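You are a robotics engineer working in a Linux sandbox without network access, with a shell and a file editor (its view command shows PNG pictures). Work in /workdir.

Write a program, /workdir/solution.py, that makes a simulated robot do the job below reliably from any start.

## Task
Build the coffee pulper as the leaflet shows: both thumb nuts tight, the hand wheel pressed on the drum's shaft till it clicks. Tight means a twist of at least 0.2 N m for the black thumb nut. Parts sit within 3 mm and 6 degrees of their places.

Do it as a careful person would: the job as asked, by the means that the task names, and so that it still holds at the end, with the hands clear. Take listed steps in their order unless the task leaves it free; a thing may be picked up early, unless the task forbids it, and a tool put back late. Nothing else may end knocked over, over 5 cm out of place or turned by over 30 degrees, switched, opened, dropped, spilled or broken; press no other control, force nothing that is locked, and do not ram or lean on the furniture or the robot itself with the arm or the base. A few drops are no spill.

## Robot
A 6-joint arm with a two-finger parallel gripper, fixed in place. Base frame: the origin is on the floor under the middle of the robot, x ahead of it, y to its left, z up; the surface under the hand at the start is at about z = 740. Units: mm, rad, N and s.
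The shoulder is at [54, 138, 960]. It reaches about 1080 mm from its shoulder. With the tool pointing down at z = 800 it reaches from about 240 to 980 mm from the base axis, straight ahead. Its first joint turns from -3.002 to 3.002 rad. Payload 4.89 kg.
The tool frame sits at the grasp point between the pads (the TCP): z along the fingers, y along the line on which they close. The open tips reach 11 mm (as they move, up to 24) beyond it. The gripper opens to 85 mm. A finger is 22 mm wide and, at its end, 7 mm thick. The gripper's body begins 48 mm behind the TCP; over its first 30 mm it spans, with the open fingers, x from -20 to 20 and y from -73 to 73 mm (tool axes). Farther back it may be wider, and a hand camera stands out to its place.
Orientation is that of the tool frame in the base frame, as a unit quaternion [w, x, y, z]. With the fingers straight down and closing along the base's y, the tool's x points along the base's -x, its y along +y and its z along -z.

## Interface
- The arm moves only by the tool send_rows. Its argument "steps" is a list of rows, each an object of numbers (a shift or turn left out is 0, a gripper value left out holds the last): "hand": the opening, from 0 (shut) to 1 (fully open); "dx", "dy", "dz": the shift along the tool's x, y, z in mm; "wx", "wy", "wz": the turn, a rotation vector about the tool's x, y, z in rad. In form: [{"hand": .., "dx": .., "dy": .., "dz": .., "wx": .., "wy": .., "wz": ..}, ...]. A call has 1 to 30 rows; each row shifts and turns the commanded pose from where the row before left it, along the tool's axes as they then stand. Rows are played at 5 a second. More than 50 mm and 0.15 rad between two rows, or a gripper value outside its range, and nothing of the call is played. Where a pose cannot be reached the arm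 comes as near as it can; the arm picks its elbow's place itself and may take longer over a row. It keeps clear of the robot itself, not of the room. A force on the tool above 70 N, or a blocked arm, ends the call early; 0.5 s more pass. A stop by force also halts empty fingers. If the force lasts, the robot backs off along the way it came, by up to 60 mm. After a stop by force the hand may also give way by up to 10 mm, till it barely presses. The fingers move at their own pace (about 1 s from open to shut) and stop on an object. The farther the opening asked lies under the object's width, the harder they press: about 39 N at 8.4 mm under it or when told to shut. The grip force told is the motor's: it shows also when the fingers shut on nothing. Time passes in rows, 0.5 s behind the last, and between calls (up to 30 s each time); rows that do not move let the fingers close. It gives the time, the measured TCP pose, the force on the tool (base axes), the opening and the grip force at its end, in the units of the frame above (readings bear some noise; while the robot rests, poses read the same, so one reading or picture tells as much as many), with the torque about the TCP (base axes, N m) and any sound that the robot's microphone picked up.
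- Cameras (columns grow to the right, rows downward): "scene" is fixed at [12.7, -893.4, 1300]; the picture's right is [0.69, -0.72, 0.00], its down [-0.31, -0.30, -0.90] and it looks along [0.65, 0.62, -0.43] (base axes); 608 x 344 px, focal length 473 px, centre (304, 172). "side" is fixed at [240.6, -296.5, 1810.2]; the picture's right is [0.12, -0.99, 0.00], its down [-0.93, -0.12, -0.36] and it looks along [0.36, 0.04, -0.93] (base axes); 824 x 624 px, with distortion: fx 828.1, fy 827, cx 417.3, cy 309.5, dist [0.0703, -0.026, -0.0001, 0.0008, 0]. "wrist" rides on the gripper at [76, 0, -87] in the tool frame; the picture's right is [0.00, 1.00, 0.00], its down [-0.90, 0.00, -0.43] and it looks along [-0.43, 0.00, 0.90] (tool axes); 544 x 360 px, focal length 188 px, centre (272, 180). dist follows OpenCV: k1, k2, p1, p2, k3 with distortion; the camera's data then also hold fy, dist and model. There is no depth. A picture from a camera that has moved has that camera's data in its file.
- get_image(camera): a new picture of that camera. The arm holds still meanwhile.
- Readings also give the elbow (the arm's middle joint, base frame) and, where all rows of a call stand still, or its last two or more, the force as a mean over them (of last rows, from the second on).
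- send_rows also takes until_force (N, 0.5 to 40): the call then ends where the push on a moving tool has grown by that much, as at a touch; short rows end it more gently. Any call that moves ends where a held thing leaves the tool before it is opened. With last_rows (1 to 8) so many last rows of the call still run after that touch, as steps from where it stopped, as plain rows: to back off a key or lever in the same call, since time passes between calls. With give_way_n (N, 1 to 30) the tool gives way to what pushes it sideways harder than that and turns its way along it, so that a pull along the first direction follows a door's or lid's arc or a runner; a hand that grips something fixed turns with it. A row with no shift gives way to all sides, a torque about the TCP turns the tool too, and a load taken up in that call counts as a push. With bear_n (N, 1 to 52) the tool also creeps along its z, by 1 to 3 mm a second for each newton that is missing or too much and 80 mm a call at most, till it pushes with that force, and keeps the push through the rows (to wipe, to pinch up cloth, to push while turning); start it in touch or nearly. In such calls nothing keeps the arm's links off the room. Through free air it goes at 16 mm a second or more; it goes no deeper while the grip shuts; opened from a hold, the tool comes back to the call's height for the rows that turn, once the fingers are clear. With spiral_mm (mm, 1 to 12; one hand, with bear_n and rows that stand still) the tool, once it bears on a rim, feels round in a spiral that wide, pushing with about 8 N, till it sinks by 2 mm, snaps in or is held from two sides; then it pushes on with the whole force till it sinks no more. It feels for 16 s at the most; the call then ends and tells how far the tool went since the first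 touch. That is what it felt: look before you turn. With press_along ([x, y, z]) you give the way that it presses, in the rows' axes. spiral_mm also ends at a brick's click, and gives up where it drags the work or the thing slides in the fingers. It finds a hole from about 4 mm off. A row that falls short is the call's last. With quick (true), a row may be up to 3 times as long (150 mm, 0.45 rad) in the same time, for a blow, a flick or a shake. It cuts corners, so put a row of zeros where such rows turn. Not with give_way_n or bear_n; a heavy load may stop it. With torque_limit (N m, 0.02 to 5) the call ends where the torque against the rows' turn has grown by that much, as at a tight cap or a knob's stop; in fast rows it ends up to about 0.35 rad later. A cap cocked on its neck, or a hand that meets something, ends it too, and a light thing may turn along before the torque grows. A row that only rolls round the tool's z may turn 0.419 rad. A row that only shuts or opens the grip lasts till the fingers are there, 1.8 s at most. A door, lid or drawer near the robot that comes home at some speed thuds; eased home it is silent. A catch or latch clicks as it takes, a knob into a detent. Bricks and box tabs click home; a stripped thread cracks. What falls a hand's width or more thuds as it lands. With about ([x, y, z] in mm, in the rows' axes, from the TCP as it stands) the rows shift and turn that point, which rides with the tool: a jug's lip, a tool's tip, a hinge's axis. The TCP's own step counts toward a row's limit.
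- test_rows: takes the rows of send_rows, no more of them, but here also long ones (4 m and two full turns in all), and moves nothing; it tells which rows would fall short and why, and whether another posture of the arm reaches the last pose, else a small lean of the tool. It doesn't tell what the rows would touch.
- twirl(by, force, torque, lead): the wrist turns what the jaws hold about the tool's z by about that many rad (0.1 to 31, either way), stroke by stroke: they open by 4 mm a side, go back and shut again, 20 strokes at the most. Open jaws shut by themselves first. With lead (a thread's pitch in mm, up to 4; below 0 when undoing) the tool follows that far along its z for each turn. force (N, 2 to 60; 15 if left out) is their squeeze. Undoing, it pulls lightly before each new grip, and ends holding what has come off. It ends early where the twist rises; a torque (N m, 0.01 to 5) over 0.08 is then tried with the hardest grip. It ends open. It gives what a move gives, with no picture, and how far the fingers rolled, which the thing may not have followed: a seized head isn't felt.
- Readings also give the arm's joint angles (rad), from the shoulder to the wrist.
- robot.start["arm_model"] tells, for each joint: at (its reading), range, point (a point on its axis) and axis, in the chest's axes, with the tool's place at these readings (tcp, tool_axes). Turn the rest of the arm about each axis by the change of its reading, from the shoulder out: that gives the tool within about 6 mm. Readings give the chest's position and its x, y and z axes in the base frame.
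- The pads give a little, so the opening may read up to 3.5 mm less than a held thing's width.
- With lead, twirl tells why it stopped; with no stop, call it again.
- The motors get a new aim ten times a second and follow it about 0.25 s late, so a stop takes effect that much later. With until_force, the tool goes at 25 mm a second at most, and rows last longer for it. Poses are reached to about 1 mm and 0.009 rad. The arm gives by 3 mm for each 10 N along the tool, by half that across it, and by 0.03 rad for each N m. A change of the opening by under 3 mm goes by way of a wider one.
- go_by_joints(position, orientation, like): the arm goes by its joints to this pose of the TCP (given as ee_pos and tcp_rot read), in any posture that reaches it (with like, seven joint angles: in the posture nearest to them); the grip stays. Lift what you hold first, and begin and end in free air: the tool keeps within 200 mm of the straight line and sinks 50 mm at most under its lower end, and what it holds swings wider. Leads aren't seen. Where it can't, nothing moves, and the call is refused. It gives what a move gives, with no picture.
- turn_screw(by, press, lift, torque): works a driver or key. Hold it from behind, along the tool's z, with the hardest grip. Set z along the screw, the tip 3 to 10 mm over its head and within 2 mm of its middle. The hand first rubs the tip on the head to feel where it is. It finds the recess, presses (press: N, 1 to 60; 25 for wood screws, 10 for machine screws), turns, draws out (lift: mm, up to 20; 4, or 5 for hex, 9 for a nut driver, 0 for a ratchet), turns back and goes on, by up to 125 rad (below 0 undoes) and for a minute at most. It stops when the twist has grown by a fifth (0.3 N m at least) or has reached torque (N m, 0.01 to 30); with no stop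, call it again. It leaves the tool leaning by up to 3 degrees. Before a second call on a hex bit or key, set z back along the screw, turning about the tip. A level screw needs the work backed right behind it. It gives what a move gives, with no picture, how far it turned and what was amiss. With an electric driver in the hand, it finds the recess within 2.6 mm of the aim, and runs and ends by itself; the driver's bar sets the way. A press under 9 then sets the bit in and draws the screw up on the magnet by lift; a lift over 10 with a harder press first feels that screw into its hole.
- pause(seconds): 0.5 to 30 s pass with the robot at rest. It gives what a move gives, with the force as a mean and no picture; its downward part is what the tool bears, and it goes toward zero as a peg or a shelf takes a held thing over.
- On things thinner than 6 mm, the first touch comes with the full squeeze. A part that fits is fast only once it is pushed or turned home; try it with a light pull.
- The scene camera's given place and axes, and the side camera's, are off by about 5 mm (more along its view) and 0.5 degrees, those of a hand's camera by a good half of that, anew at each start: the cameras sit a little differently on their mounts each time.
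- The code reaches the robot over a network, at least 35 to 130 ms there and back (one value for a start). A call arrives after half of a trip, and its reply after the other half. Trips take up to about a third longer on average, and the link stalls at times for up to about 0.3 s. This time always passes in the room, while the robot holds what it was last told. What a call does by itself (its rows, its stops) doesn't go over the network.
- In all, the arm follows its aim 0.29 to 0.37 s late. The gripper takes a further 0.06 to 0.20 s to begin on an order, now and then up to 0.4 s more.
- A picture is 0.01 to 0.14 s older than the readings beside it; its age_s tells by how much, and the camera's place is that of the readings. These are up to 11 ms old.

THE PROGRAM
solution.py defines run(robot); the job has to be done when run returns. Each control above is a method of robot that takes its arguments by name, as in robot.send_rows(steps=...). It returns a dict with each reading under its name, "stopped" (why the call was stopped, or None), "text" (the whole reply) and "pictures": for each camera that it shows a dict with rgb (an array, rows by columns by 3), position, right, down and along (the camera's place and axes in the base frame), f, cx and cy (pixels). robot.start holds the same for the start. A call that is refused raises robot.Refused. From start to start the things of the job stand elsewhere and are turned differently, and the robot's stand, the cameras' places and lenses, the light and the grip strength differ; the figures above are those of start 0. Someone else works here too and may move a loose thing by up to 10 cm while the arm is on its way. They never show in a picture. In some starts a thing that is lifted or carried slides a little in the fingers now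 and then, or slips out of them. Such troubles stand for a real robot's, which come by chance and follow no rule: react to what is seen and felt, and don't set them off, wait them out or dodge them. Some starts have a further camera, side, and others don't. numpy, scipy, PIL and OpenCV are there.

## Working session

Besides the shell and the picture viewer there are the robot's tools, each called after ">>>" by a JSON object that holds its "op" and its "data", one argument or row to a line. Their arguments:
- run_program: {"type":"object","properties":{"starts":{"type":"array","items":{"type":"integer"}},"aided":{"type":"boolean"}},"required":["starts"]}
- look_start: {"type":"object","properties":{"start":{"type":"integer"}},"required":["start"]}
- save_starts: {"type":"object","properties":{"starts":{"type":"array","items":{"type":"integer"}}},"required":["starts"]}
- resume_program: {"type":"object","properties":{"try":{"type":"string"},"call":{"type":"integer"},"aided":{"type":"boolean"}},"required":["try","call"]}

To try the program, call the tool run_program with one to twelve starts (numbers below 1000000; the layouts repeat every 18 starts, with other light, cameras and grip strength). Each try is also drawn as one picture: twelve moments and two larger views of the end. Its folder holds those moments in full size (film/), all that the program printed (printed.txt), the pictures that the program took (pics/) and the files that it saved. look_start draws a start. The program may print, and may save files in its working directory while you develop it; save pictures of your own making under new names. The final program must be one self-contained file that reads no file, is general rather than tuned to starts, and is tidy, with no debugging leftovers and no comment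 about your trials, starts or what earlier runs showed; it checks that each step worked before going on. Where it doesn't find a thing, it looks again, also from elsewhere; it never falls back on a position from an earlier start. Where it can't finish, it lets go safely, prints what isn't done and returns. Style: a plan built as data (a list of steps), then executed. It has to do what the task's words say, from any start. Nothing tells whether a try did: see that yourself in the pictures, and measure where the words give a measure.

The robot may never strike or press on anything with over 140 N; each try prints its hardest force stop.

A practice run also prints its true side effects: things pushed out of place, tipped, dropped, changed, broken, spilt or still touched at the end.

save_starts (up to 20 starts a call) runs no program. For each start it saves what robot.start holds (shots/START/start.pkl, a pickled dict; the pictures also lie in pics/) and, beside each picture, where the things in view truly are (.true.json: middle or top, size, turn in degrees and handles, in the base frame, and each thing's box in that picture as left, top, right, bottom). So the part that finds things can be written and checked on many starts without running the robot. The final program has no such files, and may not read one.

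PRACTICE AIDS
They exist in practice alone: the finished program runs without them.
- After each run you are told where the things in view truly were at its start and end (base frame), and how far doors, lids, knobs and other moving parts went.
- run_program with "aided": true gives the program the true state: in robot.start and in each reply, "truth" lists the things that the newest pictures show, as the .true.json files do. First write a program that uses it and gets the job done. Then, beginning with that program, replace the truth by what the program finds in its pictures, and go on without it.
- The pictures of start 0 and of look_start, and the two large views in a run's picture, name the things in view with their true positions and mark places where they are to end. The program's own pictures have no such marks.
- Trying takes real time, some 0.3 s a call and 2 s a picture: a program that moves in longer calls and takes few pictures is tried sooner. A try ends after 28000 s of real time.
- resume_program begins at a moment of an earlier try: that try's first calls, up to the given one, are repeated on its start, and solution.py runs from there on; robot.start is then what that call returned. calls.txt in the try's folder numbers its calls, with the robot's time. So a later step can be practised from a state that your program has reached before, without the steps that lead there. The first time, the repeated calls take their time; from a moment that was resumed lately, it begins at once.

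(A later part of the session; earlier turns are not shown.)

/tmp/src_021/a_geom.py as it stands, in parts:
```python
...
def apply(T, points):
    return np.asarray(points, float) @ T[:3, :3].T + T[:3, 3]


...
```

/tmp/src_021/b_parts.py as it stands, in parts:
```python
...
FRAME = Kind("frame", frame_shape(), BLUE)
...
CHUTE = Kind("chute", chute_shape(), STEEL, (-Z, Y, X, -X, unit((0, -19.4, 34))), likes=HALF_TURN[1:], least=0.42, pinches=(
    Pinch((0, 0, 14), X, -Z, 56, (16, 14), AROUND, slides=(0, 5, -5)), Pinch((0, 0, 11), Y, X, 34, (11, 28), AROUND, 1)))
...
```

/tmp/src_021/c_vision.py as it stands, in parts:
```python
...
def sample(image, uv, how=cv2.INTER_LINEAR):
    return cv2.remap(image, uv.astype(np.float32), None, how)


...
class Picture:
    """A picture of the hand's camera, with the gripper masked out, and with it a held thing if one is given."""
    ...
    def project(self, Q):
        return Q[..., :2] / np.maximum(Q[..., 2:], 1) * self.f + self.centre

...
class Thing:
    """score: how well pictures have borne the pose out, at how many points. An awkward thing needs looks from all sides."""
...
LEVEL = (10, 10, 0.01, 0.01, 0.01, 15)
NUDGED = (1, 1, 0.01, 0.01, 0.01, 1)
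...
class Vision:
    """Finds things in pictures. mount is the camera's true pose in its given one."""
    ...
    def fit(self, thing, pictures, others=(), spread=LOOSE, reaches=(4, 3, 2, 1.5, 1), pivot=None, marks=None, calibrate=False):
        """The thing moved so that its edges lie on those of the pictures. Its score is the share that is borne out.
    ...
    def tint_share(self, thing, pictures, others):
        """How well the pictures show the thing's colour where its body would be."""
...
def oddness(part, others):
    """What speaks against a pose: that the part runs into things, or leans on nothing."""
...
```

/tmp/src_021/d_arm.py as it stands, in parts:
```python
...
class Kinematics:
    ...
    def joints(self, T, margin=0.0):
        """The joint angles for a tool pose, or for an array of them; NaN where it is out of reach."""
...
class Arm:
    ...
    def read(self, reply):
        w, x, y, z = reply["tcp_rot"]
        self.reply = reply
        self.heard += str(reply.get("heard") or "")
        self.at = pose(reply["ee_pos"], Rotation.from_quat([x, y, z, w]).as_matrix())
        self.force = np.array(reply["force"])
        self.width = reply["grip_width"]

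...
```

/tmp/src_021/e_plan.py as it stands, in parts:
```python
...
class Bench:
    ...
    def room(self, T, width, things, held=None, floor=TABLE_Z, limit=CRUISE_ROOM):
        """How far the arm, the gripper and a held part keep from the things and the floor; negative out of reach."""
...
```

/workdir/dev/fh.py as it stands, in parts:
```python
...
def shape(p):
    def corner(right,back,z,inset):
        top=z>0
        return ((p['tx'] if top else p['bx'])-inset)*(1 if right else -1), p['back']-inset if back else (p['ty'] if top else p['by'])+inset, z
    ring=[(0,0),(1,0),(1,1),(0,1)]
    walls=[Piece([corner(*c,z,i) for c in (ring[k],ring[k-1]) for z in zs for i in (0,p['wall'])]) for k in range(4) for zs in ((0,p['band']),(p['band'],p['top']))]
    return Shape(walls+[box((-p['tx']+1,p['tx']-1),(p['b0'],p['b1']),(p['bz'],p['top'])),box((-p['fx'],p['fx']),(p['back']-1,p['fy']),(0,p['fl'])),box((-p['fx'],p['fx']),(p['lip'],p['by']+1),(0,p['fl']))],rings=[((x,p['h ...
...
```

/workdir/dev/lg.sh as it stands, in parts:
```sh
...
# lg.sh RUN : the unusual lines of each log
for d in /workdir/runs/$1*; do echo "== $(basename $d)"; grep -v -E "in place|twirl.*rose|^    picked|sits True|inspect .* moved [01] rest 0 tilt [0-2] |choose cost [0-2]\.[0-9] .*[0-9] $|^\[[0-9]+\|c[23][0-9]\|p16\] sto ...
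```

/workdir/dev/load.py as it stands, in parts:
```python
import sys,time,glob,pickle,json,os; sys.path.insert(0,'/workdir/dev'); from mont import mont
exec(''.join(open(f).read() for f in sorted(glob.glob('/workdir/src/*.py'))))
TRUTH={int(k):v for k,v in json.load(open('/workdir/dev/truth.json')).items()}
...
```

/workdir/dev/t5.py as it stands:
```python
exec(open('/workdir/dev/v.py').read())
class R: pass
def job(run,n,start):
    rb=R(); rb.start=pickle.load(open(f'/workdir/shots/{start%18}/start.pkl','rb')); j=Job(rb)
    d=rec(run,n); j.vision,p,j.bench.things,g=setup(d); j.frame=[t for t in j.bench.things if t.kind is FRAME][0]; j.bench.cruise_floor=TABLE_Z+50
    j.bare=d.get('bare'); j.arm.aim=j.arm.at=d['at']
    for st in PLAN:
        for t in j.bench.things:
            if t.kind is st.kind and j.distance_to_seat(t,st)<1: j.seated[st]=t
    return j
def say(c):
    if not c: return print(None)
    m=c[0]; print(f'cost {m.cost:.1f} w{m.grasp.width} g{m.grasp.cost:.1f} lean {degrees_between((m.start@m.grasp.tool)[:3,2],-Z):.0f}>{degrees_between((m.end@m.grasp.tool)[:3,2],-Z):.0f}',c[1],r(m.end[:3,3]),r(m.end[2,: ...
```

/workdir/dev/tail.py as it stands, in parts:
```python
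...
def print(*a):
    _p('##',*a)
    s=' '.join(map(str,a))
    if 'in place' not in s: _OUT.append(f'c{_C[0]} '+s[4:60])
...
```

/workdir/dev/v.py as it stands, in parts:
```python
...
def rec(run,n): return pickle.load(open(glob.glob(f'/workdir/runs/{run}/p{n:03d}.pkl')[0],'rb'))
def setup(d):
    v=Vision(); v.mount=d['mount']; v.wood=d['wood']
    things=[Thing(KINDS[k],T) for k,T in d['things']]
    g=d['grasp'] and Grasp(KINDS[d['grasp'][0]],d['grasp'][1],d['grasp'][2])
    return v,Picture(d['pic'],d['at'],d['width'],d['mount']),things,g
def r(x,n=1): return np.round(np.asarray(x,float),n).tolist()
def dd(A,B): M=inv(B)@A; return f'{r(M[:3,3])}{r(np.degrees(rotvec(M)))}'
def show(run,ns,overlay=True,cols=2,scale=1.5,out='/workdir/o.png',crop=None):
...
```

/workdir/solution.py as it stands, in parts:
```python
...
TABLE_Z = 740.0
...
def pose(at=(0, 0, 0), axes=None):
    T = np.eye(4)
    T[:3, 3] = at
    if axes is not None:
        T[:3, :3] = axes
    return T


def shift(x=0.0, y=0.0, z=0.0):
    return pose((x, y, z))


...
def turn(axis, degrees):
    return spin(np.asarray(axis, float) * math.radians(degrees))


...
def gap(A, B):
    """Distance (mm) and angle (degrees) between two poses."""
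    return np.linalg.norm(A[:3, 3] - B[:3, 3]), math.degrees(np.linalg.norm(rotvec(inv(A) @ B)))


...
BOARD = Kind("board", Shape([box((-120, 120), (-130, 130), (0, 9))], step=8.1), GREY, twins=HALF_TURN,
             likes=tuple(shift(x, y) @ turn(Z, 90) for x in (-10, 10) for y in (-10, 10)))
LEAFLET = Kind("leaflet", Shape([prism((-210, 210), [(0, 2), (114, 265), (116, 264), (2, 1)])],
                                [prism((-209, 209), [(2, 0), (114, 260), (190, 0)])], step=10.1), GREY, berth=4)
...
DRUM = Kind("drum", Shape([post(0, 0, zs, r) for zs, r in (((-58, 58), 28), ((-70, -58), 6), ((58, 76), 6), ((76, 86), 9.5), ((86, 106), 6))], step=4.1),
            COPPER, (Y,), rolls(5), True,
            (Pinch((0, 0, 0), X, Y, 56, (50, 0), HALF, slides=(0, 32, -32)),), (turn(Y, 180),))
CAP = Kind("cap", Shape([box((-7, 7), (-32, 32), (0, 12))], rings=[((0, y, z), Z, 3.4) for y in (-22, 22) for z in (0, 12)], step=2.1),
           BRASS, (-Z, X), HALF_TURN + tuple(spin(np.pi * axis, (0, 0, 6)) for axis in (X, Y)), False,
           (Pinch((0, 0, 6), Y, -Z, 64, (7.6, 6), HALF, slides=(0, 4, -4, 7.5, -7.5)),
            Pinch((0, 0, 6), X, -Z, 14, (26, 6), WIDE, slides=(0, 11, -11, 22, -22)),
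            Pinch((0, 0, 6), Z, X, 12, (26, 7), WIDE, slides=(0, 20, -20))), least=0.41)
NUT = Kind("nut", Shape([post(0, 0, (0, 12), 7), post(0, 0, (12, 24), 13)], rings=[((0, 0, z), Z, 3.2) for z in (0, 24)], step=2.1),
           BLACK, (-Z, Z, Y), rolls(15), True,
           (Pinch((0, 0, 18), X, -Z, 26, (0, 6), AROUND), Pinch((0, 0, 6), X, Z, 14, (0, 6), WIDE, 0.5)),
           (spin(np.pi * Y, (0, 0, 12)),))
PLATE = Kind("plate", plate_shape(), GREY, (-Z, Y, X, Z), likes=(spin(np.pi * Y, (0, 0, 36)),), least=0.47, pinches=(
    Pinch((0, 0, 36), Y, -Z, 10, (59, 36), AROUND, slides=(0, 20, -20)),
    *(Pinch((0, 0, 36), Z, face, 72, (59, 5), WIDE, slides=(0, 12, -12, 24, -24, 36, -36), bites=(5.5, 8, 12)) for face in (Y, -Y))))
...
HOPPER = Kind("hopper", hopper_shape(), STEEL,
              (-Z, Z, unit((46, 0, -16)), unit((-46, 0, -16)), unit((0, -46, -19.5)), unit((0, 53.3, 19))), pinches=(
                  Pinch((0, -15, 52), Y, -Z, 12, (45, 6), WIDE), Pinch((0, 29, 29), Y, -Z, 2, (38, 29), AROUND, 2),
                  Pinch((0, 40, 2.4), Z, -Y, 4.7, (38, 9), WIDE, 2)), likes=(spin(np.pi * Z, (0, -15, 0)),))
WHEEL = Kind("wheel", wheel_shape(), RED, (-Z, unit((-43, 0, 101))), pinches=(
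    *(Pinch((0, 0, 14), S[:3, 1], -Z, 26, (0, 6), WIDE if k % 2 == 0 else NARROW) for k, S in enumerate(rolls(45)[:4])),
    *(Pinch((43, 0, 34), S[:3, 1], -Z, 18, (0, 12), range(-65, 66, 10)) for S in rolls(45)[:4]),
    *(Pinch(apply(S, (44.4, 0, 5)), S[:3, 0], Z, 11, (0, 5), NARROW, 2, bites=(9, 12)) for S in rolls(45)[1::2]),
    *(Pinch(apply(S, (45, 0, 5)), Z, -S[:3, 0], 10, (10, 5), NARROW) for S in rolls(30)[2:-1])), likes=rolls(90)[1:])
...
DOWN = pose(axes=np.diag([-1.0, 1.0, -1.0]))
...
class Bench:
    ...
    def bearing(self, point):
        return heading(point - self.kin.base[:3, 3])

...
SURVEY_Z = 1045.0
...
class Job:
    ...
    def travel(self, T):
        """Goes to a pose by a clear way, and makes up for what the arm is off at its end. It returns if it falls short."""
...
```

```bash
cd /workdir; for s in 38 43; do echo "== $s"; grep -v -E "^    picked" runs/021_start$s/log.txt | sed -n '/RESULT the drum/,$p' | sed -e 's/stopped in row [0-9]*: //; s/it sank and bears again, or is held from two sides/SPIRAL-sank/; s/   ! send_rows/ !/; s/the held thing left the tool/LEFT/' | cut -c1-140; done
```

```text
== 38
RESULT the drum True
## the drum: in place
## the right bearing cap: in place
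## the left bearing cap: in place
## the right thumb nut: in place
## the left thumb nut: in place
[512|c227|p73] inspect plate [843,-337,789] 0.60 moved 5 rest 0 tilt 0 TRUE[4,0,-4]t0
    choose cost 1.3 w10 g0.2 lean 0>0 
## the breast plate: it has been moved
[557|c255|p83] stock  bare 223
[593|c261|p86] inspect plate [843,-337,790] 0.57 moved 5 rest 0 tilt 0 TRUE[4,0,-5]t0
    choose cost 2.3 w10 g0.4 lean 15>15 
## the breast plate: it has been moved
[638|c291|p97] stock  bare 223
    p107 tumbled? plate 0.40 n1704 pics 10 [846,-337,782] TRUE[1,0,3]t0
## the breast plate: it is not where it was
[756|c343|p116] stock  bare 220
    p123 tumbled? plate 0.19 n1088 pics 7 [677,-299,767] TRUE[170,-38,18]t0
## the breast plate: it is not where it was
[883|c389|p133] stock pl[847,-334,785]0.44 bare 221
    p143 tumbled? plate 0.35 n1627 pics 10 [847,-340,783] TRUE[0,3,2]t0
## the breast plate: it is not where it was
[1023|c443|p152] stock  bare 220
    p159 tumbled? plate 0.23 n1253 pics 7 [673,-301,764] TRUE[174,-36,21]t0
## the breast plate: it is not where it was
[1150|c495|p169] stock pl[847,-334,785]0.44 bare 222
[1194|c505|p172] inspect plate [843,-337,789] 0.52 moved 6 rest 0 tilt 1 TRUE[4,0,-4]t0
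    choose cost 2.6 w10 g0.4 lean 15>15 
[1219|c518|p174] DROP the breast plate [132,-143,139]
## the breast plate: it has slipped out of the fingers
    p181 tumbled? plate 0.43 n1468 pics 7 [708,-310,788] TRUE[-11,-10,-3]t0
[1249|c538|p181] inspect plate [696,-319,782] 0.54 moved 61 rest 0 tilt 1 TUMBLED TRUE[1,-1,3]t0
[1305|c564|p190] stock  bare 221
    p197 tumbled? plate 0.19 n1488 pics 7 [736,-290,772] TRUE[-39,-30,13]t0
## the breast plate: it is not where it was
RESULT the breast plate False
## the breast plate: in place
    p207 tumbled? chute 0.40 n1565 pics 10 [704,-221,766] TRUE[1,0,3]t0
[1422|c606|p207] inspect chute [704,-221,766] 0.40 moved 5 rest 0 tilt 3 TUMBLED TRUE[1,0,3]t0
    choose cost 1.3 w56 g0.3 lean 3>0 
## the bean chute: the fingers did not get hold of it
[1508|c651|p218] stock pl[385,-128,785]0.44 bare 223
    p225 tumbled? chute 0.45 n1114 pics 7 [704,-221,766] TRUE[1,0,3]t0
[1567|c668|p225] inspect chute [704,-221,766] 0.45 moved 0 rest 0 tilt 2 TUMBLED TRUE[1,0,3]t0
    choose cost 2.5 w56 g0.2 lean 29>30 
    p227 SLID [0.3,0,-0.1][0.1,-5.5,-0.1] TRUE[-2,2,2]t0 was TRUE[-1,1,3]t0
[1605|c678|p227] DROP the bean chute [212,-104,103]
## the bean chute: it has slipped out of the fingers
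    p234 tumbled? chute 0.52 n1109 pics 7 [697,-249,764] TRUE[2,0,5]t0
[1650|c701|p234] inspect chute [697,-249,765] 0.51 moved 41 rest 0 tilt 2 TUMBLED TRUE[2,0,4]t0
[1708|c735|p243] stock pl[692,-318,789]0.60 bare 219
    p250 tumbled? chute 0.50 n1085 pics 7 [699,-249,766] TRUE[0,0,3]t0
[1761|c754|p250] inspect chute [698,-249,766] 0.48 moved 2 rest 0 tilt 2 TUMBLED TRUE[1,0,3]t0
    choose cost 3.1 w56 g0.5 lean 13>15 
    p253 frame [-1.7,-0.3,0][0,0,-0.1] TRUE[3,0,0]t0
 ! c787 1841.5    [0,6,7] 56.1
[1842|c787|p254]  push TRUE[1,0,4]t3 -> [-4.7,-10.4,4.2] F [5,2,7] False
    p255 SLID [-0.2,-0.5,-2.7][0.1,-1.4,0.2] TRUE[1,0,2]t1 was TRUE[2,-1,5]t1
    p255 frame [1,-0.5,0][0,0,-0.2] TRUE[2,0,0]t0
[1865|c803|p255]  push TRUE[1,0,2]t1 -> [-0.1,-0.1,1.8] F [1,-1,0] True
    p258 frame [-1,1.1,0][0,0,0.2] TRUE[3,0,0]t0
[1876|c811|p258]  sits False 0.43/0.66 n454 [4.4,0.3] TRUE[3,0,1]t0
## the bean chute: it does not sit right
[1916|c839|p268] stock  bare 222
[1936|c845|p271] inspect chute [614,-464,773] 0.66 moved 4 rest 0 tilt 0 TRUE[4,-1,-3]t0
    choose cost 1.3 w56 g0.1 lean 15>15 
    p274 frame [-1.6,0.7,0][0,0,0] TRUE[3,0,0]t0
 ! c880 2001.6    [2,11,8] 56.1
[2002|c880|p275]  push TRUE[2,-1,-4]t0 -> [-1.3,-9.1,8] F [11,2,8] False
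    p276 frame [-0.3,-1,0][0,0,0.2] TRUE[2,1,0]t0
 ! c892 2034.4 SPIRAL-sank   [-1,-1,1] 56.1
[2034|c892|p276]  push TRUE[2,0,-1]t3 -> [2.3,0.4,2.5] F [-1,0,1] True
    p279 frame [0.7,1.5,0][0,0,-0.1] TRUE[4,0,0]t0
[2046|c900|p279]  sits False 0.43/0.64 n460 [4.6,1.5] TRUE[3,0,1]t0
## the bean chute: it does not sit right
[2083|c926|p288] stock  bare 229
[2101|c932|p291] inspect chute [615,-464,773] 0.58 moved 1 rest 0 tilt 1 TRUE[3,-1,-3]t0
    choose cost 1.3 w56 g0.4 lean 15>15 
    p294 frame [-1.6,0,0][0,0,-0.1] TRUE[4,1,0]t0
 ! c967 2168.0    [-4,0,7] 56.2
[2168|c967|p295]  push TRUE[2,-1,-3]t1 -> [-0.8,-1.7,8.2] F [-2,4,7] False
    p296 frame [-1,-0.2,0][0,0,0.1] TRUE[4,2,0]t0
 ! c984 2206.7    [-5,8,8] 56.2
[2207|c984|p296]  push TRUE[2,-2,-2]t2 -> [2.7,-5.6,7.2] F [6,8,8] False
 ! c1003 2246.5    [4,1,6] 55.8
[2246|c1003|p297]  push TRUE[2,-1,-2]t3 -> [-6.2,-6.2,9.4] F [2,-4,6] False
## the bean chute: it does not go in
[2308|c1043|p308] stock  bare 183
    p318 tumbled? chute 0.35 n1906 pics 10 [379,-279,758] TRUE[2,1,2]t0
## the bean chute: it is not where it was
[2417|c1090|p327] stock ch[185,-322,777]0.38 bare 190
    p337 tumbled? chute 0.01 n1666 pics 10 [215,-266,778] TRUE[166,-12,-18]t0
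## the bean chute: it is not where it was
[2552|c1138|p347] stock ch[450,-29,749]0.37 bare 176
    p357 tumbled? chute 0.05 n1236 pics 10 [367,-4,779] TRUE[14,-274,-19]t0
## the bean chute: it is not where it was
RESULT the bean chute False
## the bean chute: in place
## the hopper: in place
## the hand wheel: in place
## Not done: the right bearing cap, the left bearing cap, the right thumb nut, the left thumb nut, the breast plate, the bean chute, the hop
== 43
RESULT the drum True
## the drum: in place
## the right bearing cap: in place
## the left bearing cap: in place
## the right thumb nut: in place
## the left thumb nut: in place
[413|c186|p54] inspect plate [514,713,785] 0.60 moved 0 rest 0 tilt 0 TRUE[0,0,0]t0
    choose cost 1.4 w10 g0.2 lean 0>0 
[435|c196|p56] DROP the breast plate [151,-79,140]
 ! c197 436.3  thud  [0,0,0] 18.6
## the breast plate: it has slipped out of the fingers
    p63 tumbled? plate 0.39 n1423 pics 7 [507,625,794] TRUE[13,-14,-9]t0
[466|c218|p63] inspect plate [520,611,785] 0.55 moved 9 rest 0 tilt 0 TUMBLED TRUE[0,0,0]t0
[531|c250|p73] stock  bare 162
    p80 tumbled? plate 0.26 n1226 pics 7 [514,618,787] TRUE[6,-7,-2]t0
[588|c267|p80] inspect plate [520,611,785] 0.58 moved 0 rest 0 tilt 0 TUMBLED TRUE[0,0,0]t0
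    choose cost 1.1 w10 g0.2 lean 0>0 
[659|c299|p84]  push TRUE[0,0,0]t0 -> [0.1,0.1,0.1] F [0,0,-1] True
[674|c309|p87]  sits True 0.64/0.69 n393 [0.9,0.7] TRUE[-1,0,0]t0
RESULT the breast plate True
## the breast plate: in place
[684|c317|p90] inspect chute [385,581,769] 0.61 moved 1 rest 0 tilt 0 TRUE[1,0,0]t0
    choose cost 0.2 w56 g0.0 lean 0>0 VIA [335,371,740]
## the bean chute: it has been moved
[725|c343|p100] stock ch[439,591,769]0.47 bare 166
[766|c351|p103] inspect chute [439,591,769] 0.60 moved 0 rest 0 tilt 0 TRUE[0,-1,0]t0
    choose cost 0.3 w56 g0.0 lean 0>0 VIA [335,371,740]
    p116 tumbled? chute 0.36 n1905 pics 10 [333,372,760] TRUE[0,0,0]t0
## the bean chute: it is not where it was
[904|c414|p126] stock ch[134,351,749]0.35 bare 108
    p136 tumbled? chute 0.14 n1376 pics 10 [157,306,755] TRUE[176,66,5]t0
## the bean chute: it is not where it was
## the bean chute: there are too few places to look from
## the bean chute: there are too few places to look from
## the bean chute: there are too few places to look from
## the bean chute: there are too few places to look from
RESULT the bean chute False
## the bean chute: in place
## the hopper: in place
## the hand wheel: in place
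## Not done: the right bearing cap, the left bearing cap, the right thumb nut, the left thumb nut, the bean chute, the hopper, the hand whee
```

```bash
cd /workdir && wc -l o1.txt; grep -E 'NONE|!|Error|Trace' o1.txt | cut -c1-170
```

```text
90 o1.txt
5 5 r691 y6 dr 2.2 ca 2.8 ca 2.7 nu 0.5 nu 0.5 pl 1.5 ch 1.1 ho 0.8 wh NONE 11s
34 16 r678 y83 dr 3.3 ca 3.9 ca NONE nu 1.2 nu 0.3 pl 1.4 ch 1.4 ho 0.5 wh 2.6 36s
52 16 r704 y-15 dr 2.1 ca 2.8 ca NONE nu 0.5 nu 0.3 pl 1.4 ch 1.0 ho 0.2 wh 0.3>6.0 19s
76 4 r696 y46 dr 2.7 ca 3.0 ca NONE nu 0.3 nu 0.4 pl 2.6 ch 1.3 ho 0.3 wh 4.1 27s
83 11 r803 y14 dr 2.8 ca 3.4>3.1 ca 2.8 nu 0.6 nu 4.7>4.0 pl 1.9>1.0 ch 1.2 ho 0.5 wh NONE 46s
85 13 r586 y88 dr 2.2 ca 2.9 ca NONE nu 0.3 nu 0.9 pl 2.4 ch 1.3 ho 0.5 wh 2.2 30s
```

```bash
cd /workdir && head -22 runs/021_start38/log.txt | cut -c1-230; cat > /tmp/a.py <<'EOF'
exec(open('/workdir/dev/v.py').read())
for run in sorted(glob.glob('/workdir/runs/02[01]_*')):
    d=rec(os.path.basename(run),18); print(os.path.basename(run),dd(d['mount'],np.eye(4)),r(d['wood'],2),d['pic']['f'],d['pic']['cx'],d['pic']['cy'],[k for k in d['pic'] if k not in('rgb','position','right','down','along','f','cx','cy')])
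show('021_start38',[11,13,14,16,72,73])
EOF
OMP_NUM_THREADS=1 python /tmp/a.py
```

```text
[65|c32|p16] stock bo[773,-270,745]0.53 bo[398,-688,745]0.47 dr[774,-281,781]0.49 ho[482,-699,778]0.40 pl[846,-335,785]0.42 wh[377,-587,780]0.54 ch[702,-218,769]0.44 ca[312,-711,759]0.56 ca[482,-551,752]0.47 nu[232,-607,752]0.49 n
[103|c38|p19] inspect drum [775,-283,780] 0.50 moved 2 rest 0 tilt 1 TRUE[4,0,-3]t90
    choose cost 2.5 w56 g0.2 lean 4>45 
    picked c46 w 55.5 seen 0.43 n152
[129|c47|p21] DROP the drum [146,-110,165]
   ! send_rows c48 130.0  thud  [1,0,1] 64.0
## the drum: it has slipped out of the fingers
    p28 tumbled? drum 0.49 n1113 pics 7 [711,-347,773] TRUE[0,-1,4]t90
[159|c65|p28] inspect drum [711,-347,773] 0.48 moved 6 rest 0 tilt 12 TUMBLED TRUE[0,-1,4]t90
[220|c93|p37] stock  bare 229
    p44 tumbled? drum 0.38 n1030 pics 7 [710,-347,774] TRUE[1,-1,3]t90
[261|c108|p44] inspect drum [710,-347,774] 0.38 moved 2 rest 0 tilt 1 TUMBLED TRUE[1,-1,3]t90
    choose cost 2.4 w56 g0.2 lean 1>45 
    picked c118 w 55.7 seen 0.41 n152
    p47 frame [-2,0.6,0][0,0,0] TRUE[4,1,0]t0
   ! send_rows c137 333.4 stopped in row 2: it sank and bears again, or is held from two sides   [1,1,-3] 55.9
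[333|c137|p48]  push TRUE[0,-3,1]t90 -> [2.9,-0.5,20.9] F [1,-1,-3] False
## the drum: the frame has moved
[390|c171|p60] stock dr[377,-280,776]0.43 bare 158
[431|c181|p63] inspect drum [377,-280,771] 0.56 moved 6 rest 0 tilt 4 TRUE[3,-2,-3]t90
    choose cost 2.3 w56 g0.2 lean 1>45 
    picked c190 w 55.8 seen 0.50 n153
020_start108 [-0.7, 1.7, 6.5][-0.1, -0.2, -0.1] [0.09, -0.2, 0.0] 187.7 272.0 180.0 ['age_s']
020_start111 [3.3, -0.4, -2.1][0.0, -0.1, 0.1] [0.15, -0.29, 0.0] 187.7 272.0 180.0 ['age_s']
020_start112 [-0.2, 1.6, 5.6][-0.1, -0.1, 0.1] [0.09, -0.19, 0.0] 187.7 272.0 180.0 ['age_s']
020_start117 [-0.8, 0.2, -1.7][-0.4, -0.2, 0.1] [0.18, -0.31, 0.0] 187.7 272.0 180.0 ['age_s']
020_start119 [-2.0, 0.4, 1.2][-0.0, -0.2, 0.0] [0.15, -0.3, 0.0] 187.7 272.0 180.0 ['age_s']
020_start120 [0.4, -2.3, 3.3][-0.1, -0.2, 0.2] [0.08, -0.23, 0.0] 187.7 272.0 180.0 ['age_s']
020_start122 [0.8, 1.3, 2.2][-0.2, 0.3, -0.2] [0.09, -0.18, 0.0] 187.7 272.0 180.0 ['age_s']
020_start124 [1.8, 2.1, 3.2][-0.0, 0.3, 0.1] [0.12, -0.21, 0.0] 187.7 272.0 180.0 ['age_s']
021_start36 [-0.8, 3.5, 3.9][0.1, -0.1, -0.2] [0.17, -0.27, 0.0] 187.7 272.0 180.0 ['age_s']
021_start38 [-2.5, 1.4, 5.9][0.2, 0.1, 0.2] [0.14, -0.28, 0.0] 187.7 272.0 180.0 ['age_s']
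021_start41 [-2.3, 1.7, 1.3][-0.1, -0.0, 0.1] [0.09, -0.22, 0.0] 187.7 272.0 180.0 ['age_s']
021_start43 [-0.9, 1.3, -2.9][-0.0, -0.0, 0.1] [0.15, -0.3, 0.0] 187.7 272.0 180.0 ['age_s']
021_start46 [4.0, -3.4, 1.2][-0.3, -0.4, -0.0] [0.08, -0.23, 0.0] 187.7 272.0 180.0 ['age_s']
021_start49 [-0.1, -1.3, -6.7][-0.2, 0.1, 0.3] [0.12, -0.22, 0.0] 187.7 272.0 180.0 ['age_s']
021_start51 [-1.3, 2.8, -2.7][-0.1, 0.1, 0.2] [0.14, -0.22, 0.0] 187.7 272.0 180.0 ['age_s']
021_start53 [1.9, -1.2, -3.6][-0.3, 0.1, 0.2] [0.18, -0.26, 0.0] 187.7 272.0 180.0 ['age_s']
```

View /workdir/o.png

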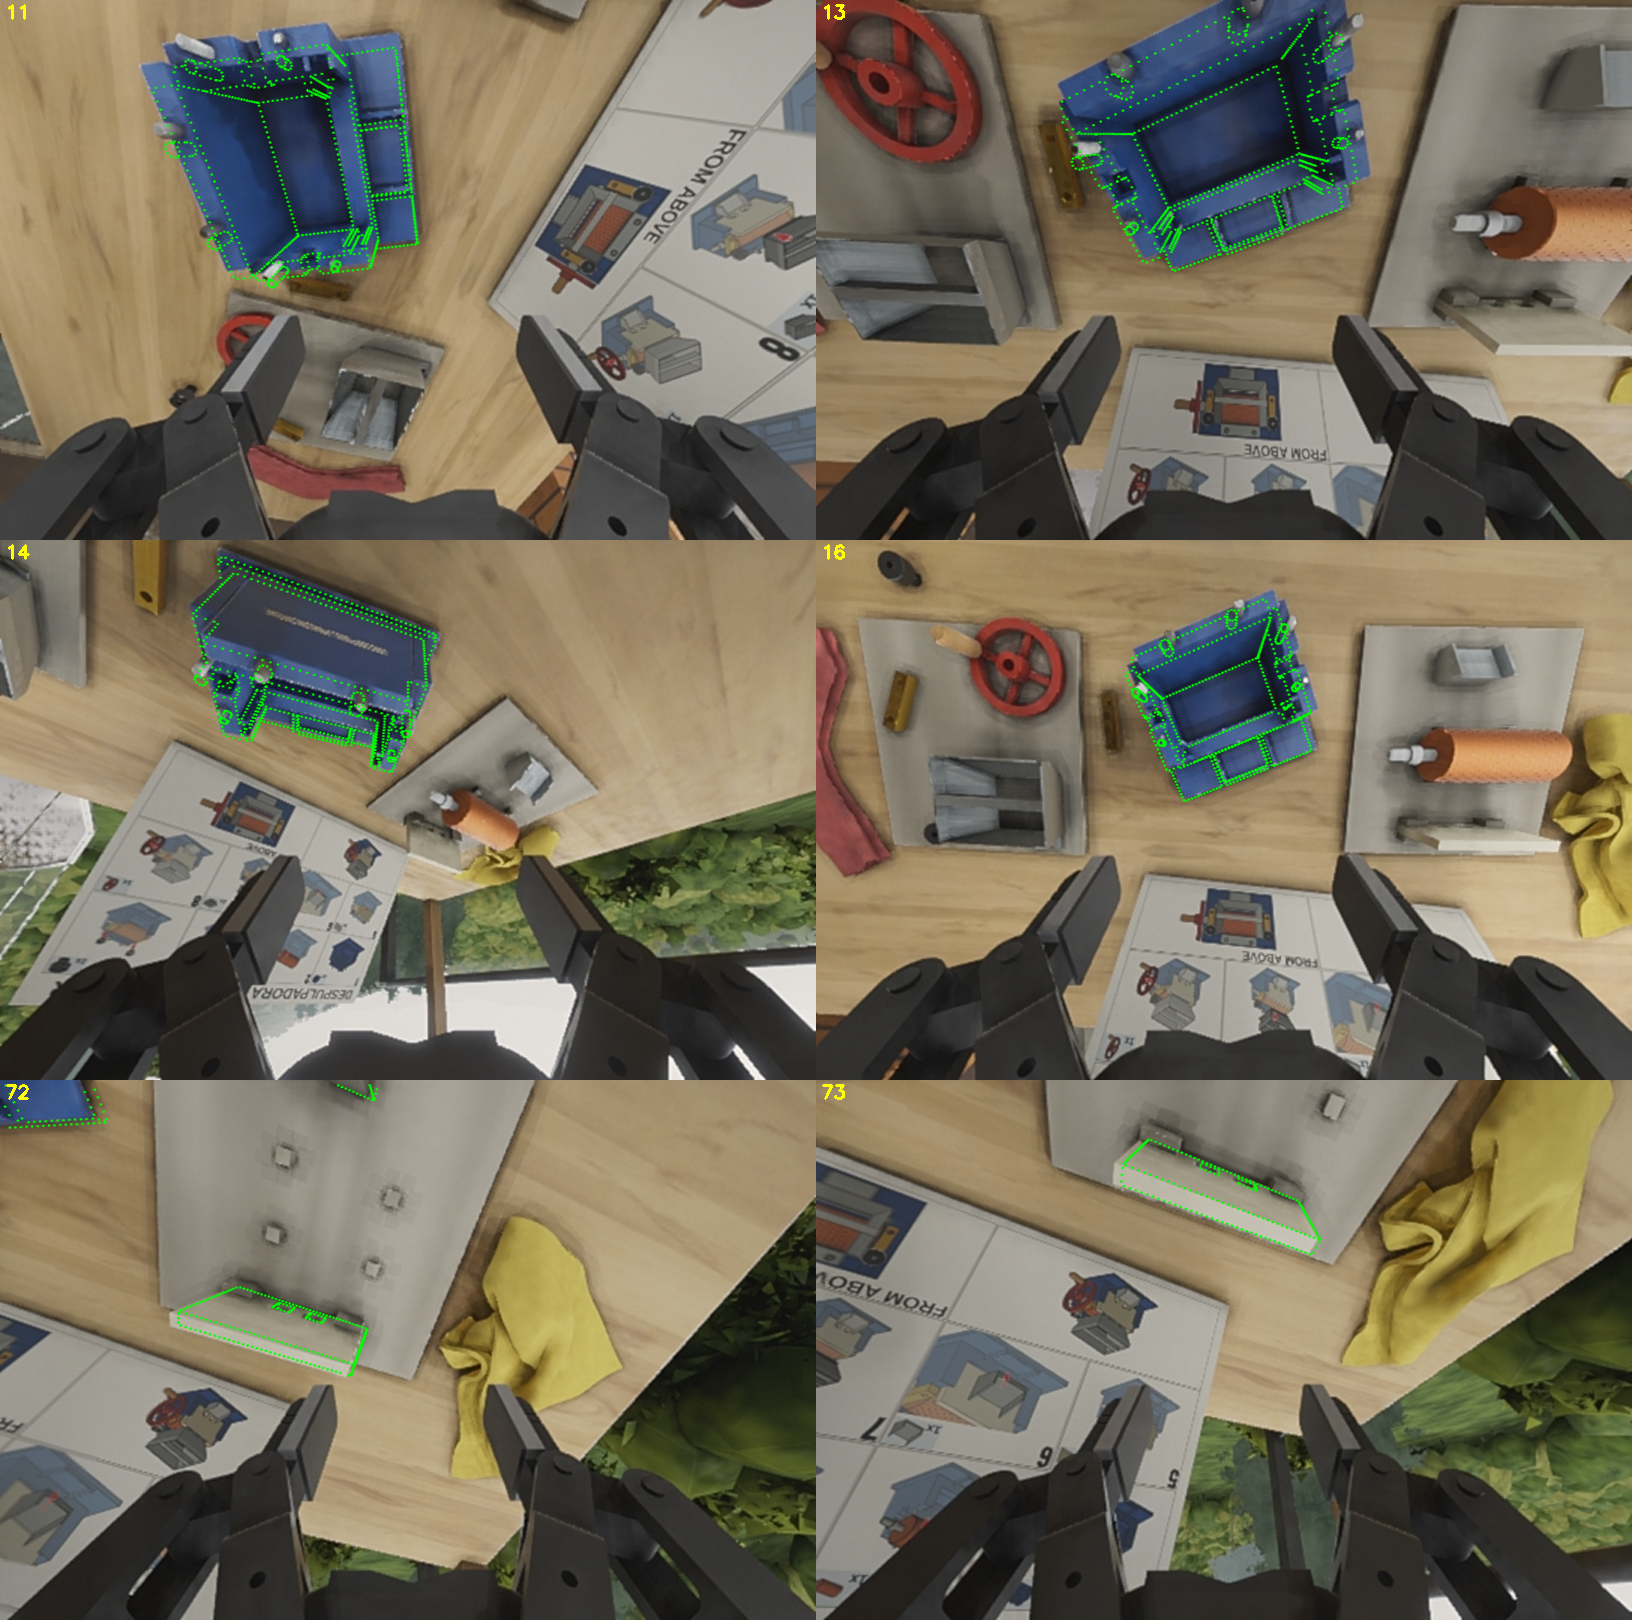

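```bash
cd /workdir && cat > /tmp/a.py <<'EOF'
exec(open('/workdir/dev/v.py').read())
def load(run):
    ds=[rec(run,n) for n in range(1,17)]
    pics=[Picture(d['pic'],d['at'],d['width'],np.eye(4)) for d in ds]
    fr=Thing(FRAME,[T for k,T in ds[-1]['things'] if k=='frame'][0]); v=Vision(); v.wood=ds[-1]['wood']
    return v,fr,pics,ds
if __name__=='__main__':
  for run in sys.argv[1:]:
    v,fr,pics,ds=load(run); print(run,f'{v.fit(fr,pics,[],NUDGED,(1,)).score:.2f}')
    tr=[t for t in ds[-1]['truth'] or [] if 'frame' in t['name']]
    for reaches in ((6, 5, 4, 3, 3, 2), (3, 2, 1.5, 1.5, 1, 1, 1))*4:
        fr=v.fit(fr,pics,[],LEVEL,reaches,calibrate=True); print('  ',f'{fr.score:.2f}',dd(v.mount,np.eye(4)),r(fr.middle-tr[0]['centre']) if tr else '')
EOF
OMP_NUM_THREADS=1 python /tmp/a.py 021_start38 021_start49 020_start108
```

```text
021_start38 0.24
   0.30 [-2.8, 0.9, 4.6][0.2, 0.1, 0.2] [-4.0, -2.6, 0.0]
   0.33 [-2.5, 1.4, 5.9][0.2, 0.1, 0.2] [-3.1, -2.1, 0.0]
   0.45 [-1.2, 2.4, 9.1][0.0, -0.0, 0.4] [-0.4, -0.6, 0.0]
   0.49 [-0.8, 1.9, 9.4][-0.1, -0.1, 0.3] [-0.3, -0.6, 0.0]
   0.48 [-0.8, 2.0, 9.4][-0.1, -0.1, 0.4] [-0.2, -0.6, 0.0]
   0.49 [-0.8, 1.9, 9.4][-0.1, -0.1, 0.3] [-0.3, -0.6, 0.0]
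   0.48 [-0.8, 2.0, 9.4][-0.1, -0.1, 0.4] [-0.2, -0.6, 0.0]
   0.49 [-0.8, 1.9, 9.4][-0.1, -0.1, 0.3] [-0.3, -0.6, 0.0]
021_start49 0.32
   0.51 [-0.2, -1.2, -6.6][-0.2, 0.1, 0.3] [0.6, 0.1, -0.0]
   0.52 [-0.1, -1.3, -6.7][-0.2, 0.1, 0.3] [0.5, 0.1, -0.0]
   0.52 [-0.1, -1.2, -6.7][-0.2, 0.1, 0.3] [0.5, 0.1, -0.0]
   0.52 [-0.1, -1.3, -6.7][-0.2, 0.1, 0.3] [0.5, 0.1, -0.0]
   0.52 [-0.2, -1.2, -6.7][-0.2, 0.1, 0.3] [0.5, 0.1, 0.0]
   0.52 [-0.1, -1.3, -6.7][-0.2, 0.1, 0.3] [0.5, 0.1, 0.0]
   0.52 [-0.2, -1.2, -6.7][-0.2, 0.1, 0.3] [0.5, 0.0, 0.0]
   0.52 [-0.1, -1.3, -6.7][-0.2, 0.1, 0.3] [0.5, 0.0, 0.0]
020_start108 0.32
   0.51 [-0.9, 1.8, 6.2][-0.1, -0.2, -0.0] 
   0.53 [-0.7, 1.7, 6.5][-0.1, -0.2, -0.1] 
   0.52 [-0.8, 1.8, 6.4][-0.1, -0.2, -0.1] 
   0.53 [-0.7, 1.7, 6.5][-0.1, -0.2, -0.1] 
   0.52 [-0.8, 1.8, 6.4][-0.1, -0.2, -0.1] 
   0.53 [-0.7, 1.7, 6.5][-0.1, -0.2, -0.1] 
   0.52 [-0.8, 1.8, 6.4][-0.1, -0.2, -0.1] 
   0.53 [-0.7, 1.7, 6.5][-0.1, -0.2, -0.1] 
```

```bash
cd /workdir && cat > /tmp/b.py <<'EOF'
exec(open('/workdir/dev/t5.py').read())
show('021_start43',[107,108,109,136],scale=1.5)
for run,ns in (('021_start43',range(107,117)),('021_start38',range(309,319)),('017_start7',None)):
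    if not ns: continue
    d=rec(run,ns[0]); v,p,things,g=setup(d); ch=[t for t in things if t.kind is CHUTE][0]; ot=[t for t in things if t is not ch]
    ps=[setup(rec(run,n))[1] for n in ns]
    for sel in (ps[:3],ps):
        f=v.fit(ch,sel,ot,LEVEL); print(run,len(sel),r(f.middle),f'{f.score:.2f} tint {v.tint_share(f,sel,ot):.2f} odd {oddness(f,ot):.2f}')
    for p in ps[:6]:
        uv=p.project(apply(inv(p.camera@v.mount)@f.pose,CHUTE.shape.core)); c=sample(p.colours,uv[None])[0]-v.wood
        print('   ',r(np.percentile(c,[15,50,85],axis=0).T,2))
j=job('021_start43',136,43); print(r(j.arm.at[:3,3]),r(j.arm.kin.joints(j.arm.at),2),[(t.kind.name,r(t.middle,0)) for t in j.bench.things],j.bench.room(j.arm.at,85,j.bench.things))
EOF
OMP_NUM_THREADS=1 python /tmp/b.py; tail -12 runs/021_start43/calls.txt | cut -c1-200
```

```text
021_start43 3 [332.9, 371.9, 760.0] 0.42 tint 0.54 odd 0.00
021_start43 10 [333.0, 371.7, 760.0] 0.38 tint 0.53 odd 0.00
    [[-0.09, -0.06, -0.03], [0.12, 0.17, 0.19], [-0.35, -0.27, -0.22]]
    [[-0.14, -0.13, -0.13], [0.25, 0.26, 0.26], [-0.26, -0.19, -0.15]]
    [[-0.09, -0.07, -0.06], [0.16, 0.17, 0.19], [-0.45, -0.36, -0.32]]
    [[-0.11, -0.07, 0.03], [0.01, 0.17, 0.22], [-0.35, -0.2, -0.06]]
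    [[-0.04, -0.01, 0.02], [0.01, 0.08, 0.13], [-0.35, -0.26, -0.21]]
    [[-0.07, -0.06, 0.02], [0.03, 0.15, 0.18], [-0.37, -0.29, -0.24]]
021_start38 3 [379.0, -276.9, 760.0] 0.36 tint 0.61 odd 0.00
021_start38 10 [378.9, -277.4, 760.0] 0.31 tint 0.70 odd 0.00
    [[-0.16, -0.16, -0.06], [0.12, 0.28, 0.29], [-0.25, 0.22, 0.27]]
    [[-0.1, -0.04, 0.02], [-0.05, 0.11, 0.21], [-0.36, -0.19, -0.11]]
    [[-0.16, -0.15, -0.15], [0.27, 0.28, 0.28], [-0.13, -0.01, 0.03]]
    [[-0.15, -0.14, -0.13], [0.24, 0.25, 0.26], [-0.35, -0.21, -0.16]]
    [[-0.13, -0.12, -0.09], [0.18, 0.23, 0.24], [-0.25, -0.14, -0.06]]
    [[-0.11, -0.09, 0.01], [-0.03, 0.2, 0.22], [-0.23, -0.11, -0.05]]
[134.4, 365.6, 883.3] [1.05, 0.04, 2.2, 1.96, 1.64, 2.85] [('frame', [585.0, 461.0, 799.0]), ('drum', [559.0, 461.0, 814.0]), ('plate', [600.0, 476.0, 808.0]), ('leaflet', [792.0, 675.0, 873.0]), ('board', [444.0, 649.0, 744.0]), ('board', [830.0, 259.0, 744.0]), ('hopper', [840.0, 343.0, 778.0]), ('wheel', [795.0, 208.0, 776.0]), ('nut', [796.0, 449.0, 752.0]), ('nut', [743.0, 478.0, 752.0]), ('cap', [573.0, 244.0, 746.0]), ('cap', [575.0, 150.0, 746.0]), ('chute', [134.0, 351.0, 749.0])] 20.0
546 1341.6 s send_rows
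547 1345.5 s send_rows
548 1349.4 s send_rows
549 1350.7 s send_rows
550 1354.8 s send_rows
551 1359.2 s send_rows
552 1360.5 s send_rows
553 1364.9 s send_rows
554 1370.1 s send_rows
555 1371.4 s send_rows
556 1376.7 s send_rows
557 1378.4 s send_rows
```

View /workdir/o.png

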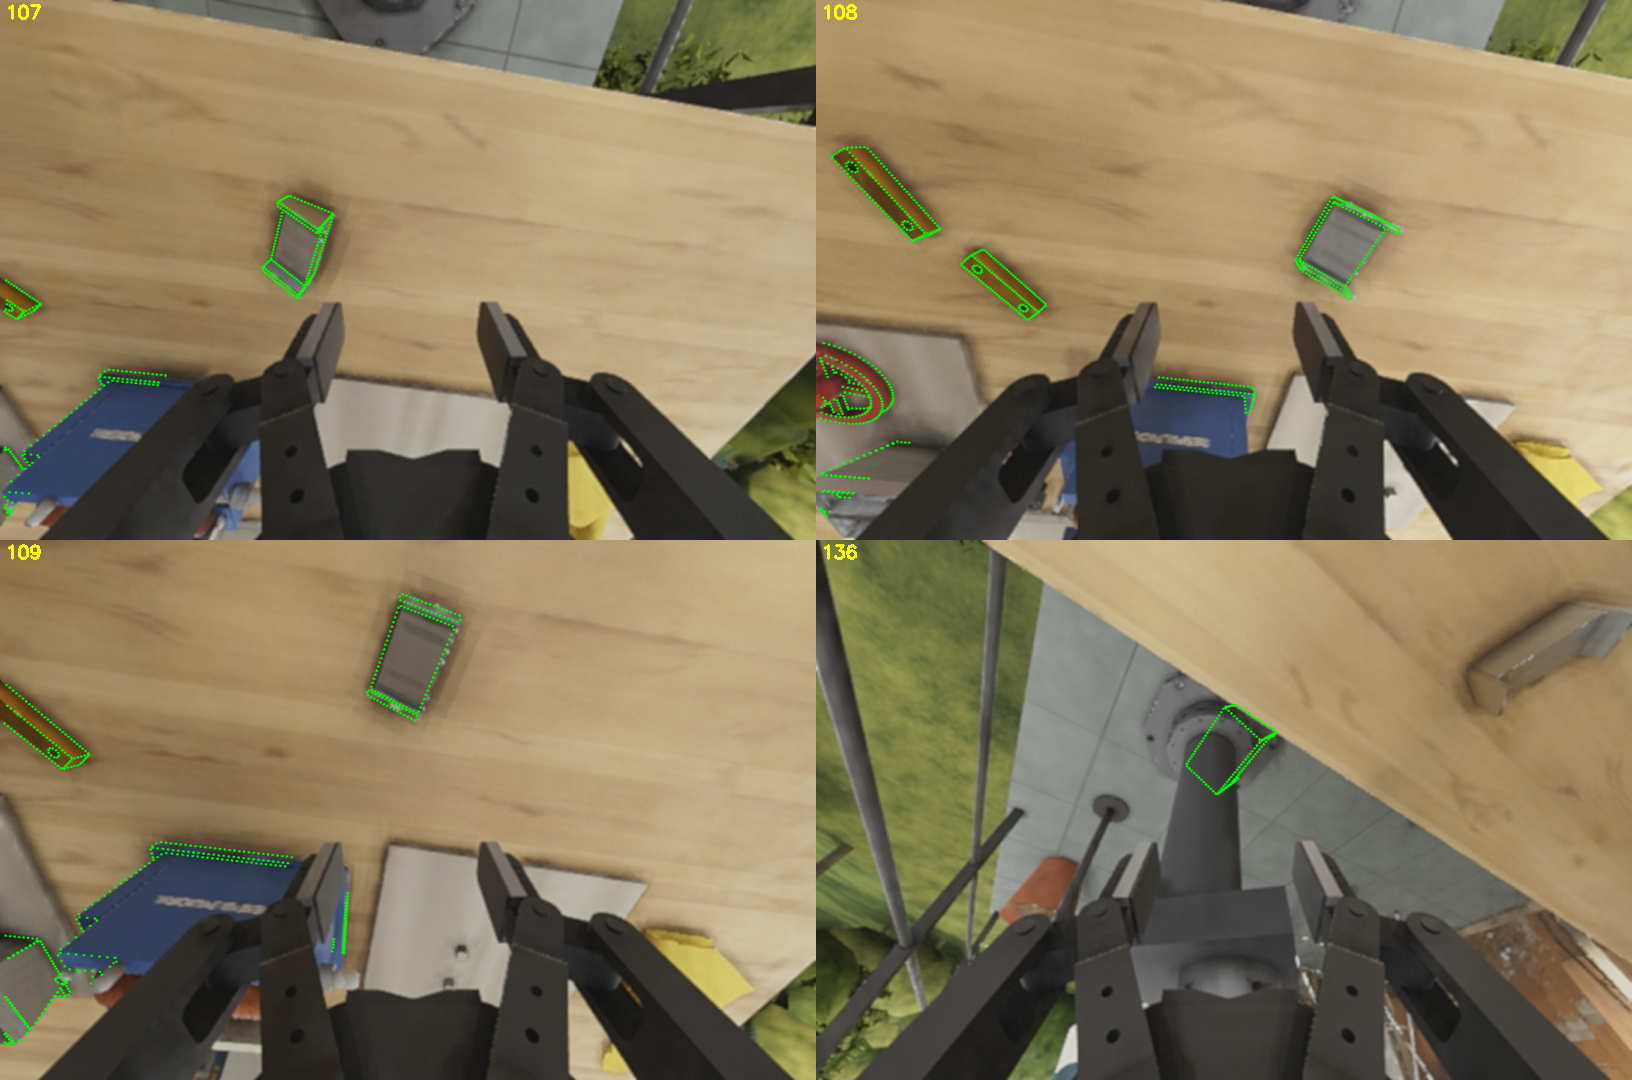

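```bash
cd /workdir && cat > /tmp/c.py <<'EOF'
exec(open('/workdir/dev/v.py').read())
ds=[rec('021_start43',n) for n in range(126,137)]
print([d['call'] for d in ds])
src=''.join(open(f).read() for f in sorted(glob.glob('/workdir/src/*.py')))
src+=f'''
_P={[np.round(d['at'],5).tolist() for d in ds]}
_TH={[(k,np.round(T,5).tolist()) for k,T in ds[-1]['things']]}
def _ok(T): T=np.array(T); return pose(T[:3,3],Rotation.from_matrix(T[:3,:3]).as_matrix())
def run(robot):
    j=Job(robot); K={{k.name:k for k in (FRAME,DRUM,CAP,NUT,PLATE,CHUTE,HOPPER,WHEEL,BOARD,LEAFLET)}}
    j.bench.things=[Thing(K[k],_ok(T)) for k,T in _TH]; j.frame=j.bench.things[0]; j.bench.cruise_floor=TABLE_Z+50
    f=j.arm.follow
    def follow(path,**o):
        s=f(path,**o); q=np.delete(j.arm.reply.get('joint angles') or j.arm.reply.get('joints'),2)
        if gap(j.arm.at,path[-1])[0]>5 or np.abs(q-j.arm.kin.joints(j.arm.at)).max()>0.05:
            print(len(path),np.round(gap(j.arm.at,path[-1])),q.round(2),j.arm.kin.joints(j.arm.at).round(2),j.arm.kin.joints(path[-1]).round(2),j.arm.reply['text'][:160].replace('\\n',' '))
        return s
    j.arm.follow=follow
    print(j.arm.kin.low,j.arm.kin.high)
    for i,T in enumerate(_P+[pose((*j.arm.kin.base[:2,3],SURVEY_Z))@turn(Z,j.bench.bearing(j.frame.middle)+25)@shift(450)@DOWN]):
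        try: j.travel(_ok(T))
        except Mishap as e: print(i,e)
    print(j.arm.reply['joint angles'])
'''
open('/workdir/solution.py','w').write(src)
EOF
python /tmp/c.py; grep -h "tumbled? chute" runs/01[89]*/log.txt runs/02*/log.txt | awk '{print $4,$NF}' | tr '\n' ' '; python -c "
import pickle;d=pickle.load(open('/workdir/shots/7/start.pkl','rb'));print(list(d.keys()));print(d['arm_model']['range'])"
```

```text
[414, 416, 418, 420, 422, 424, 426, 428, 430, 434, 439]
0.62 TRUE[0,1,0]t3 0.68 TRUE[0,1,0]t3 0.50 TRUE[0,0,-1]t10 0.57 TRUE[-1,0,-1]t10 0.13 TRUE[-8,-122,-10]t7 0.47 TRUE[-1,-1,1]t0 0.52 TRUE[-1,0,0]t0 0.40 TRUE[1,0,3]t0 0.45 TRUE[1,0,3]t0 0.52 TRUE[2,0,5]t0 0.50 TRUE[0,0,3]t0 0.35 TRUE[2,1,2]t0 0.01 TRUE[166,-12,-18]t0 0.05 TRUE[14,-274,-19]t0 0.56 TRUE[0,0,0]t16 0.64 TRUE[0,1,1]t16 0.36 TRUE[0,0,0]t0 0.14 TRUE[176,66,5]t0 0.57 TRUE[0,0,0]t0 0.63 TRUE[0,0,0]t0 0.62 TRUE[0,-1,0]t0 0.67 TRUE[0,-1,0]t0 0.54 TRUE[0,0,0]t0 0.57 TRUE[0,0,0]t0 0.51 TRUE[0,-1,0]t0 0.54 TRUE[0,-1,0]t0 ['stopped', 'text', 't', 'ee_pos', 'tcp_rot', 'force', 'moment', 'grip_width', 'grasp_force', 'joint angles', 'elbow', 'chest position', 'chest axes', 'pictures', 'arm_model']
[[-2.96706, 2.96706], [-1.65806, 1.95477], [0.0, 0.0], [0.03491, 2.86234], [-1.15192, 4.76475], [-2.96706, 2.96706], [-3.05433, 3.05433]]
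```

>>> {"op": "run_program", "data": {
  "starts": [43],
  "aided": true
}}

```text
start 43: the program ran to its end; ended at 55 s after 17 calls; force stops 0; side effects: none; picture: runs/022_start43/film.png
truly, at the start (base frame, mm): pulper frame middle [585.0, 460.0, 799.0], turned 135.0 degrees; copper drum middle [454.0, 649.0, 777.0], turned -137.0 degrees; breast plate middle [514.0, 713.0, 785.0], turned -47.0 degrees; bean chute middle [386.0, 581.0, 769.0], turned -47.0 degrees; bearing cap middle [576.0, 149.0, 746.0], turned 167.0 degrees; bearing cap middle [573.0, 244.0, 746.0], turned 178.0 degrees; cherry hopper middle [840.0, 343.0, 778.0], turned -45.0 degrees; black thumb nut middle [743.0, 478.0, 752.0], turned 49.0 degrees; black thumb nut middle [796.0, 449.0, 752.0], turned 152.0 degrees; hand wheel middle [795.0, 207.0, 775.0], turned -144.0 degrees
truly, at the end (base frame, mm): pulper frame middle [585.0, 460.0, 799.0], turned 135.0 degrees; copper drum middle [454.0, 649.0, 777.0], turned -137.0 degrees; breast plate middle [514.0, 713.0, 785.0], turned -47.0 degrees; bean chute middle [386.0, 581.0, 769.0], turned -47.0 degrees; bearing cap middle [576.0, 149.0, 746.0], turned 167.0 degrees; bearing cap middle [573.0, 244.0, 746.0], turned 178.0 degrees; cherry hopper middle [840.0, 343.0, 778.0], turned -45.0 degrees; black thumb nut middle [743.0, 478.0, 752.0], turned 49.0 degrees; black thumb nut middle [796.0, 449.0, 752.0], turned 152.0 degrees; hand wheel middle [795.0, 207.0, 775.0], turned -144.0 degrees; left coffee pulper parts board middle [444.0, 648.0, 753.0], turned -47.0 degrees
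[-2.96706 -1.65806  0.03491 -1.15192  0.15    -3.05433] [2.96706    1.95477    2.86234    4.76475    2.99159265 3.05433   ]
[0.855, -0.12, 0.0, 1.939, 1.817, 1.573, -0.298]
```

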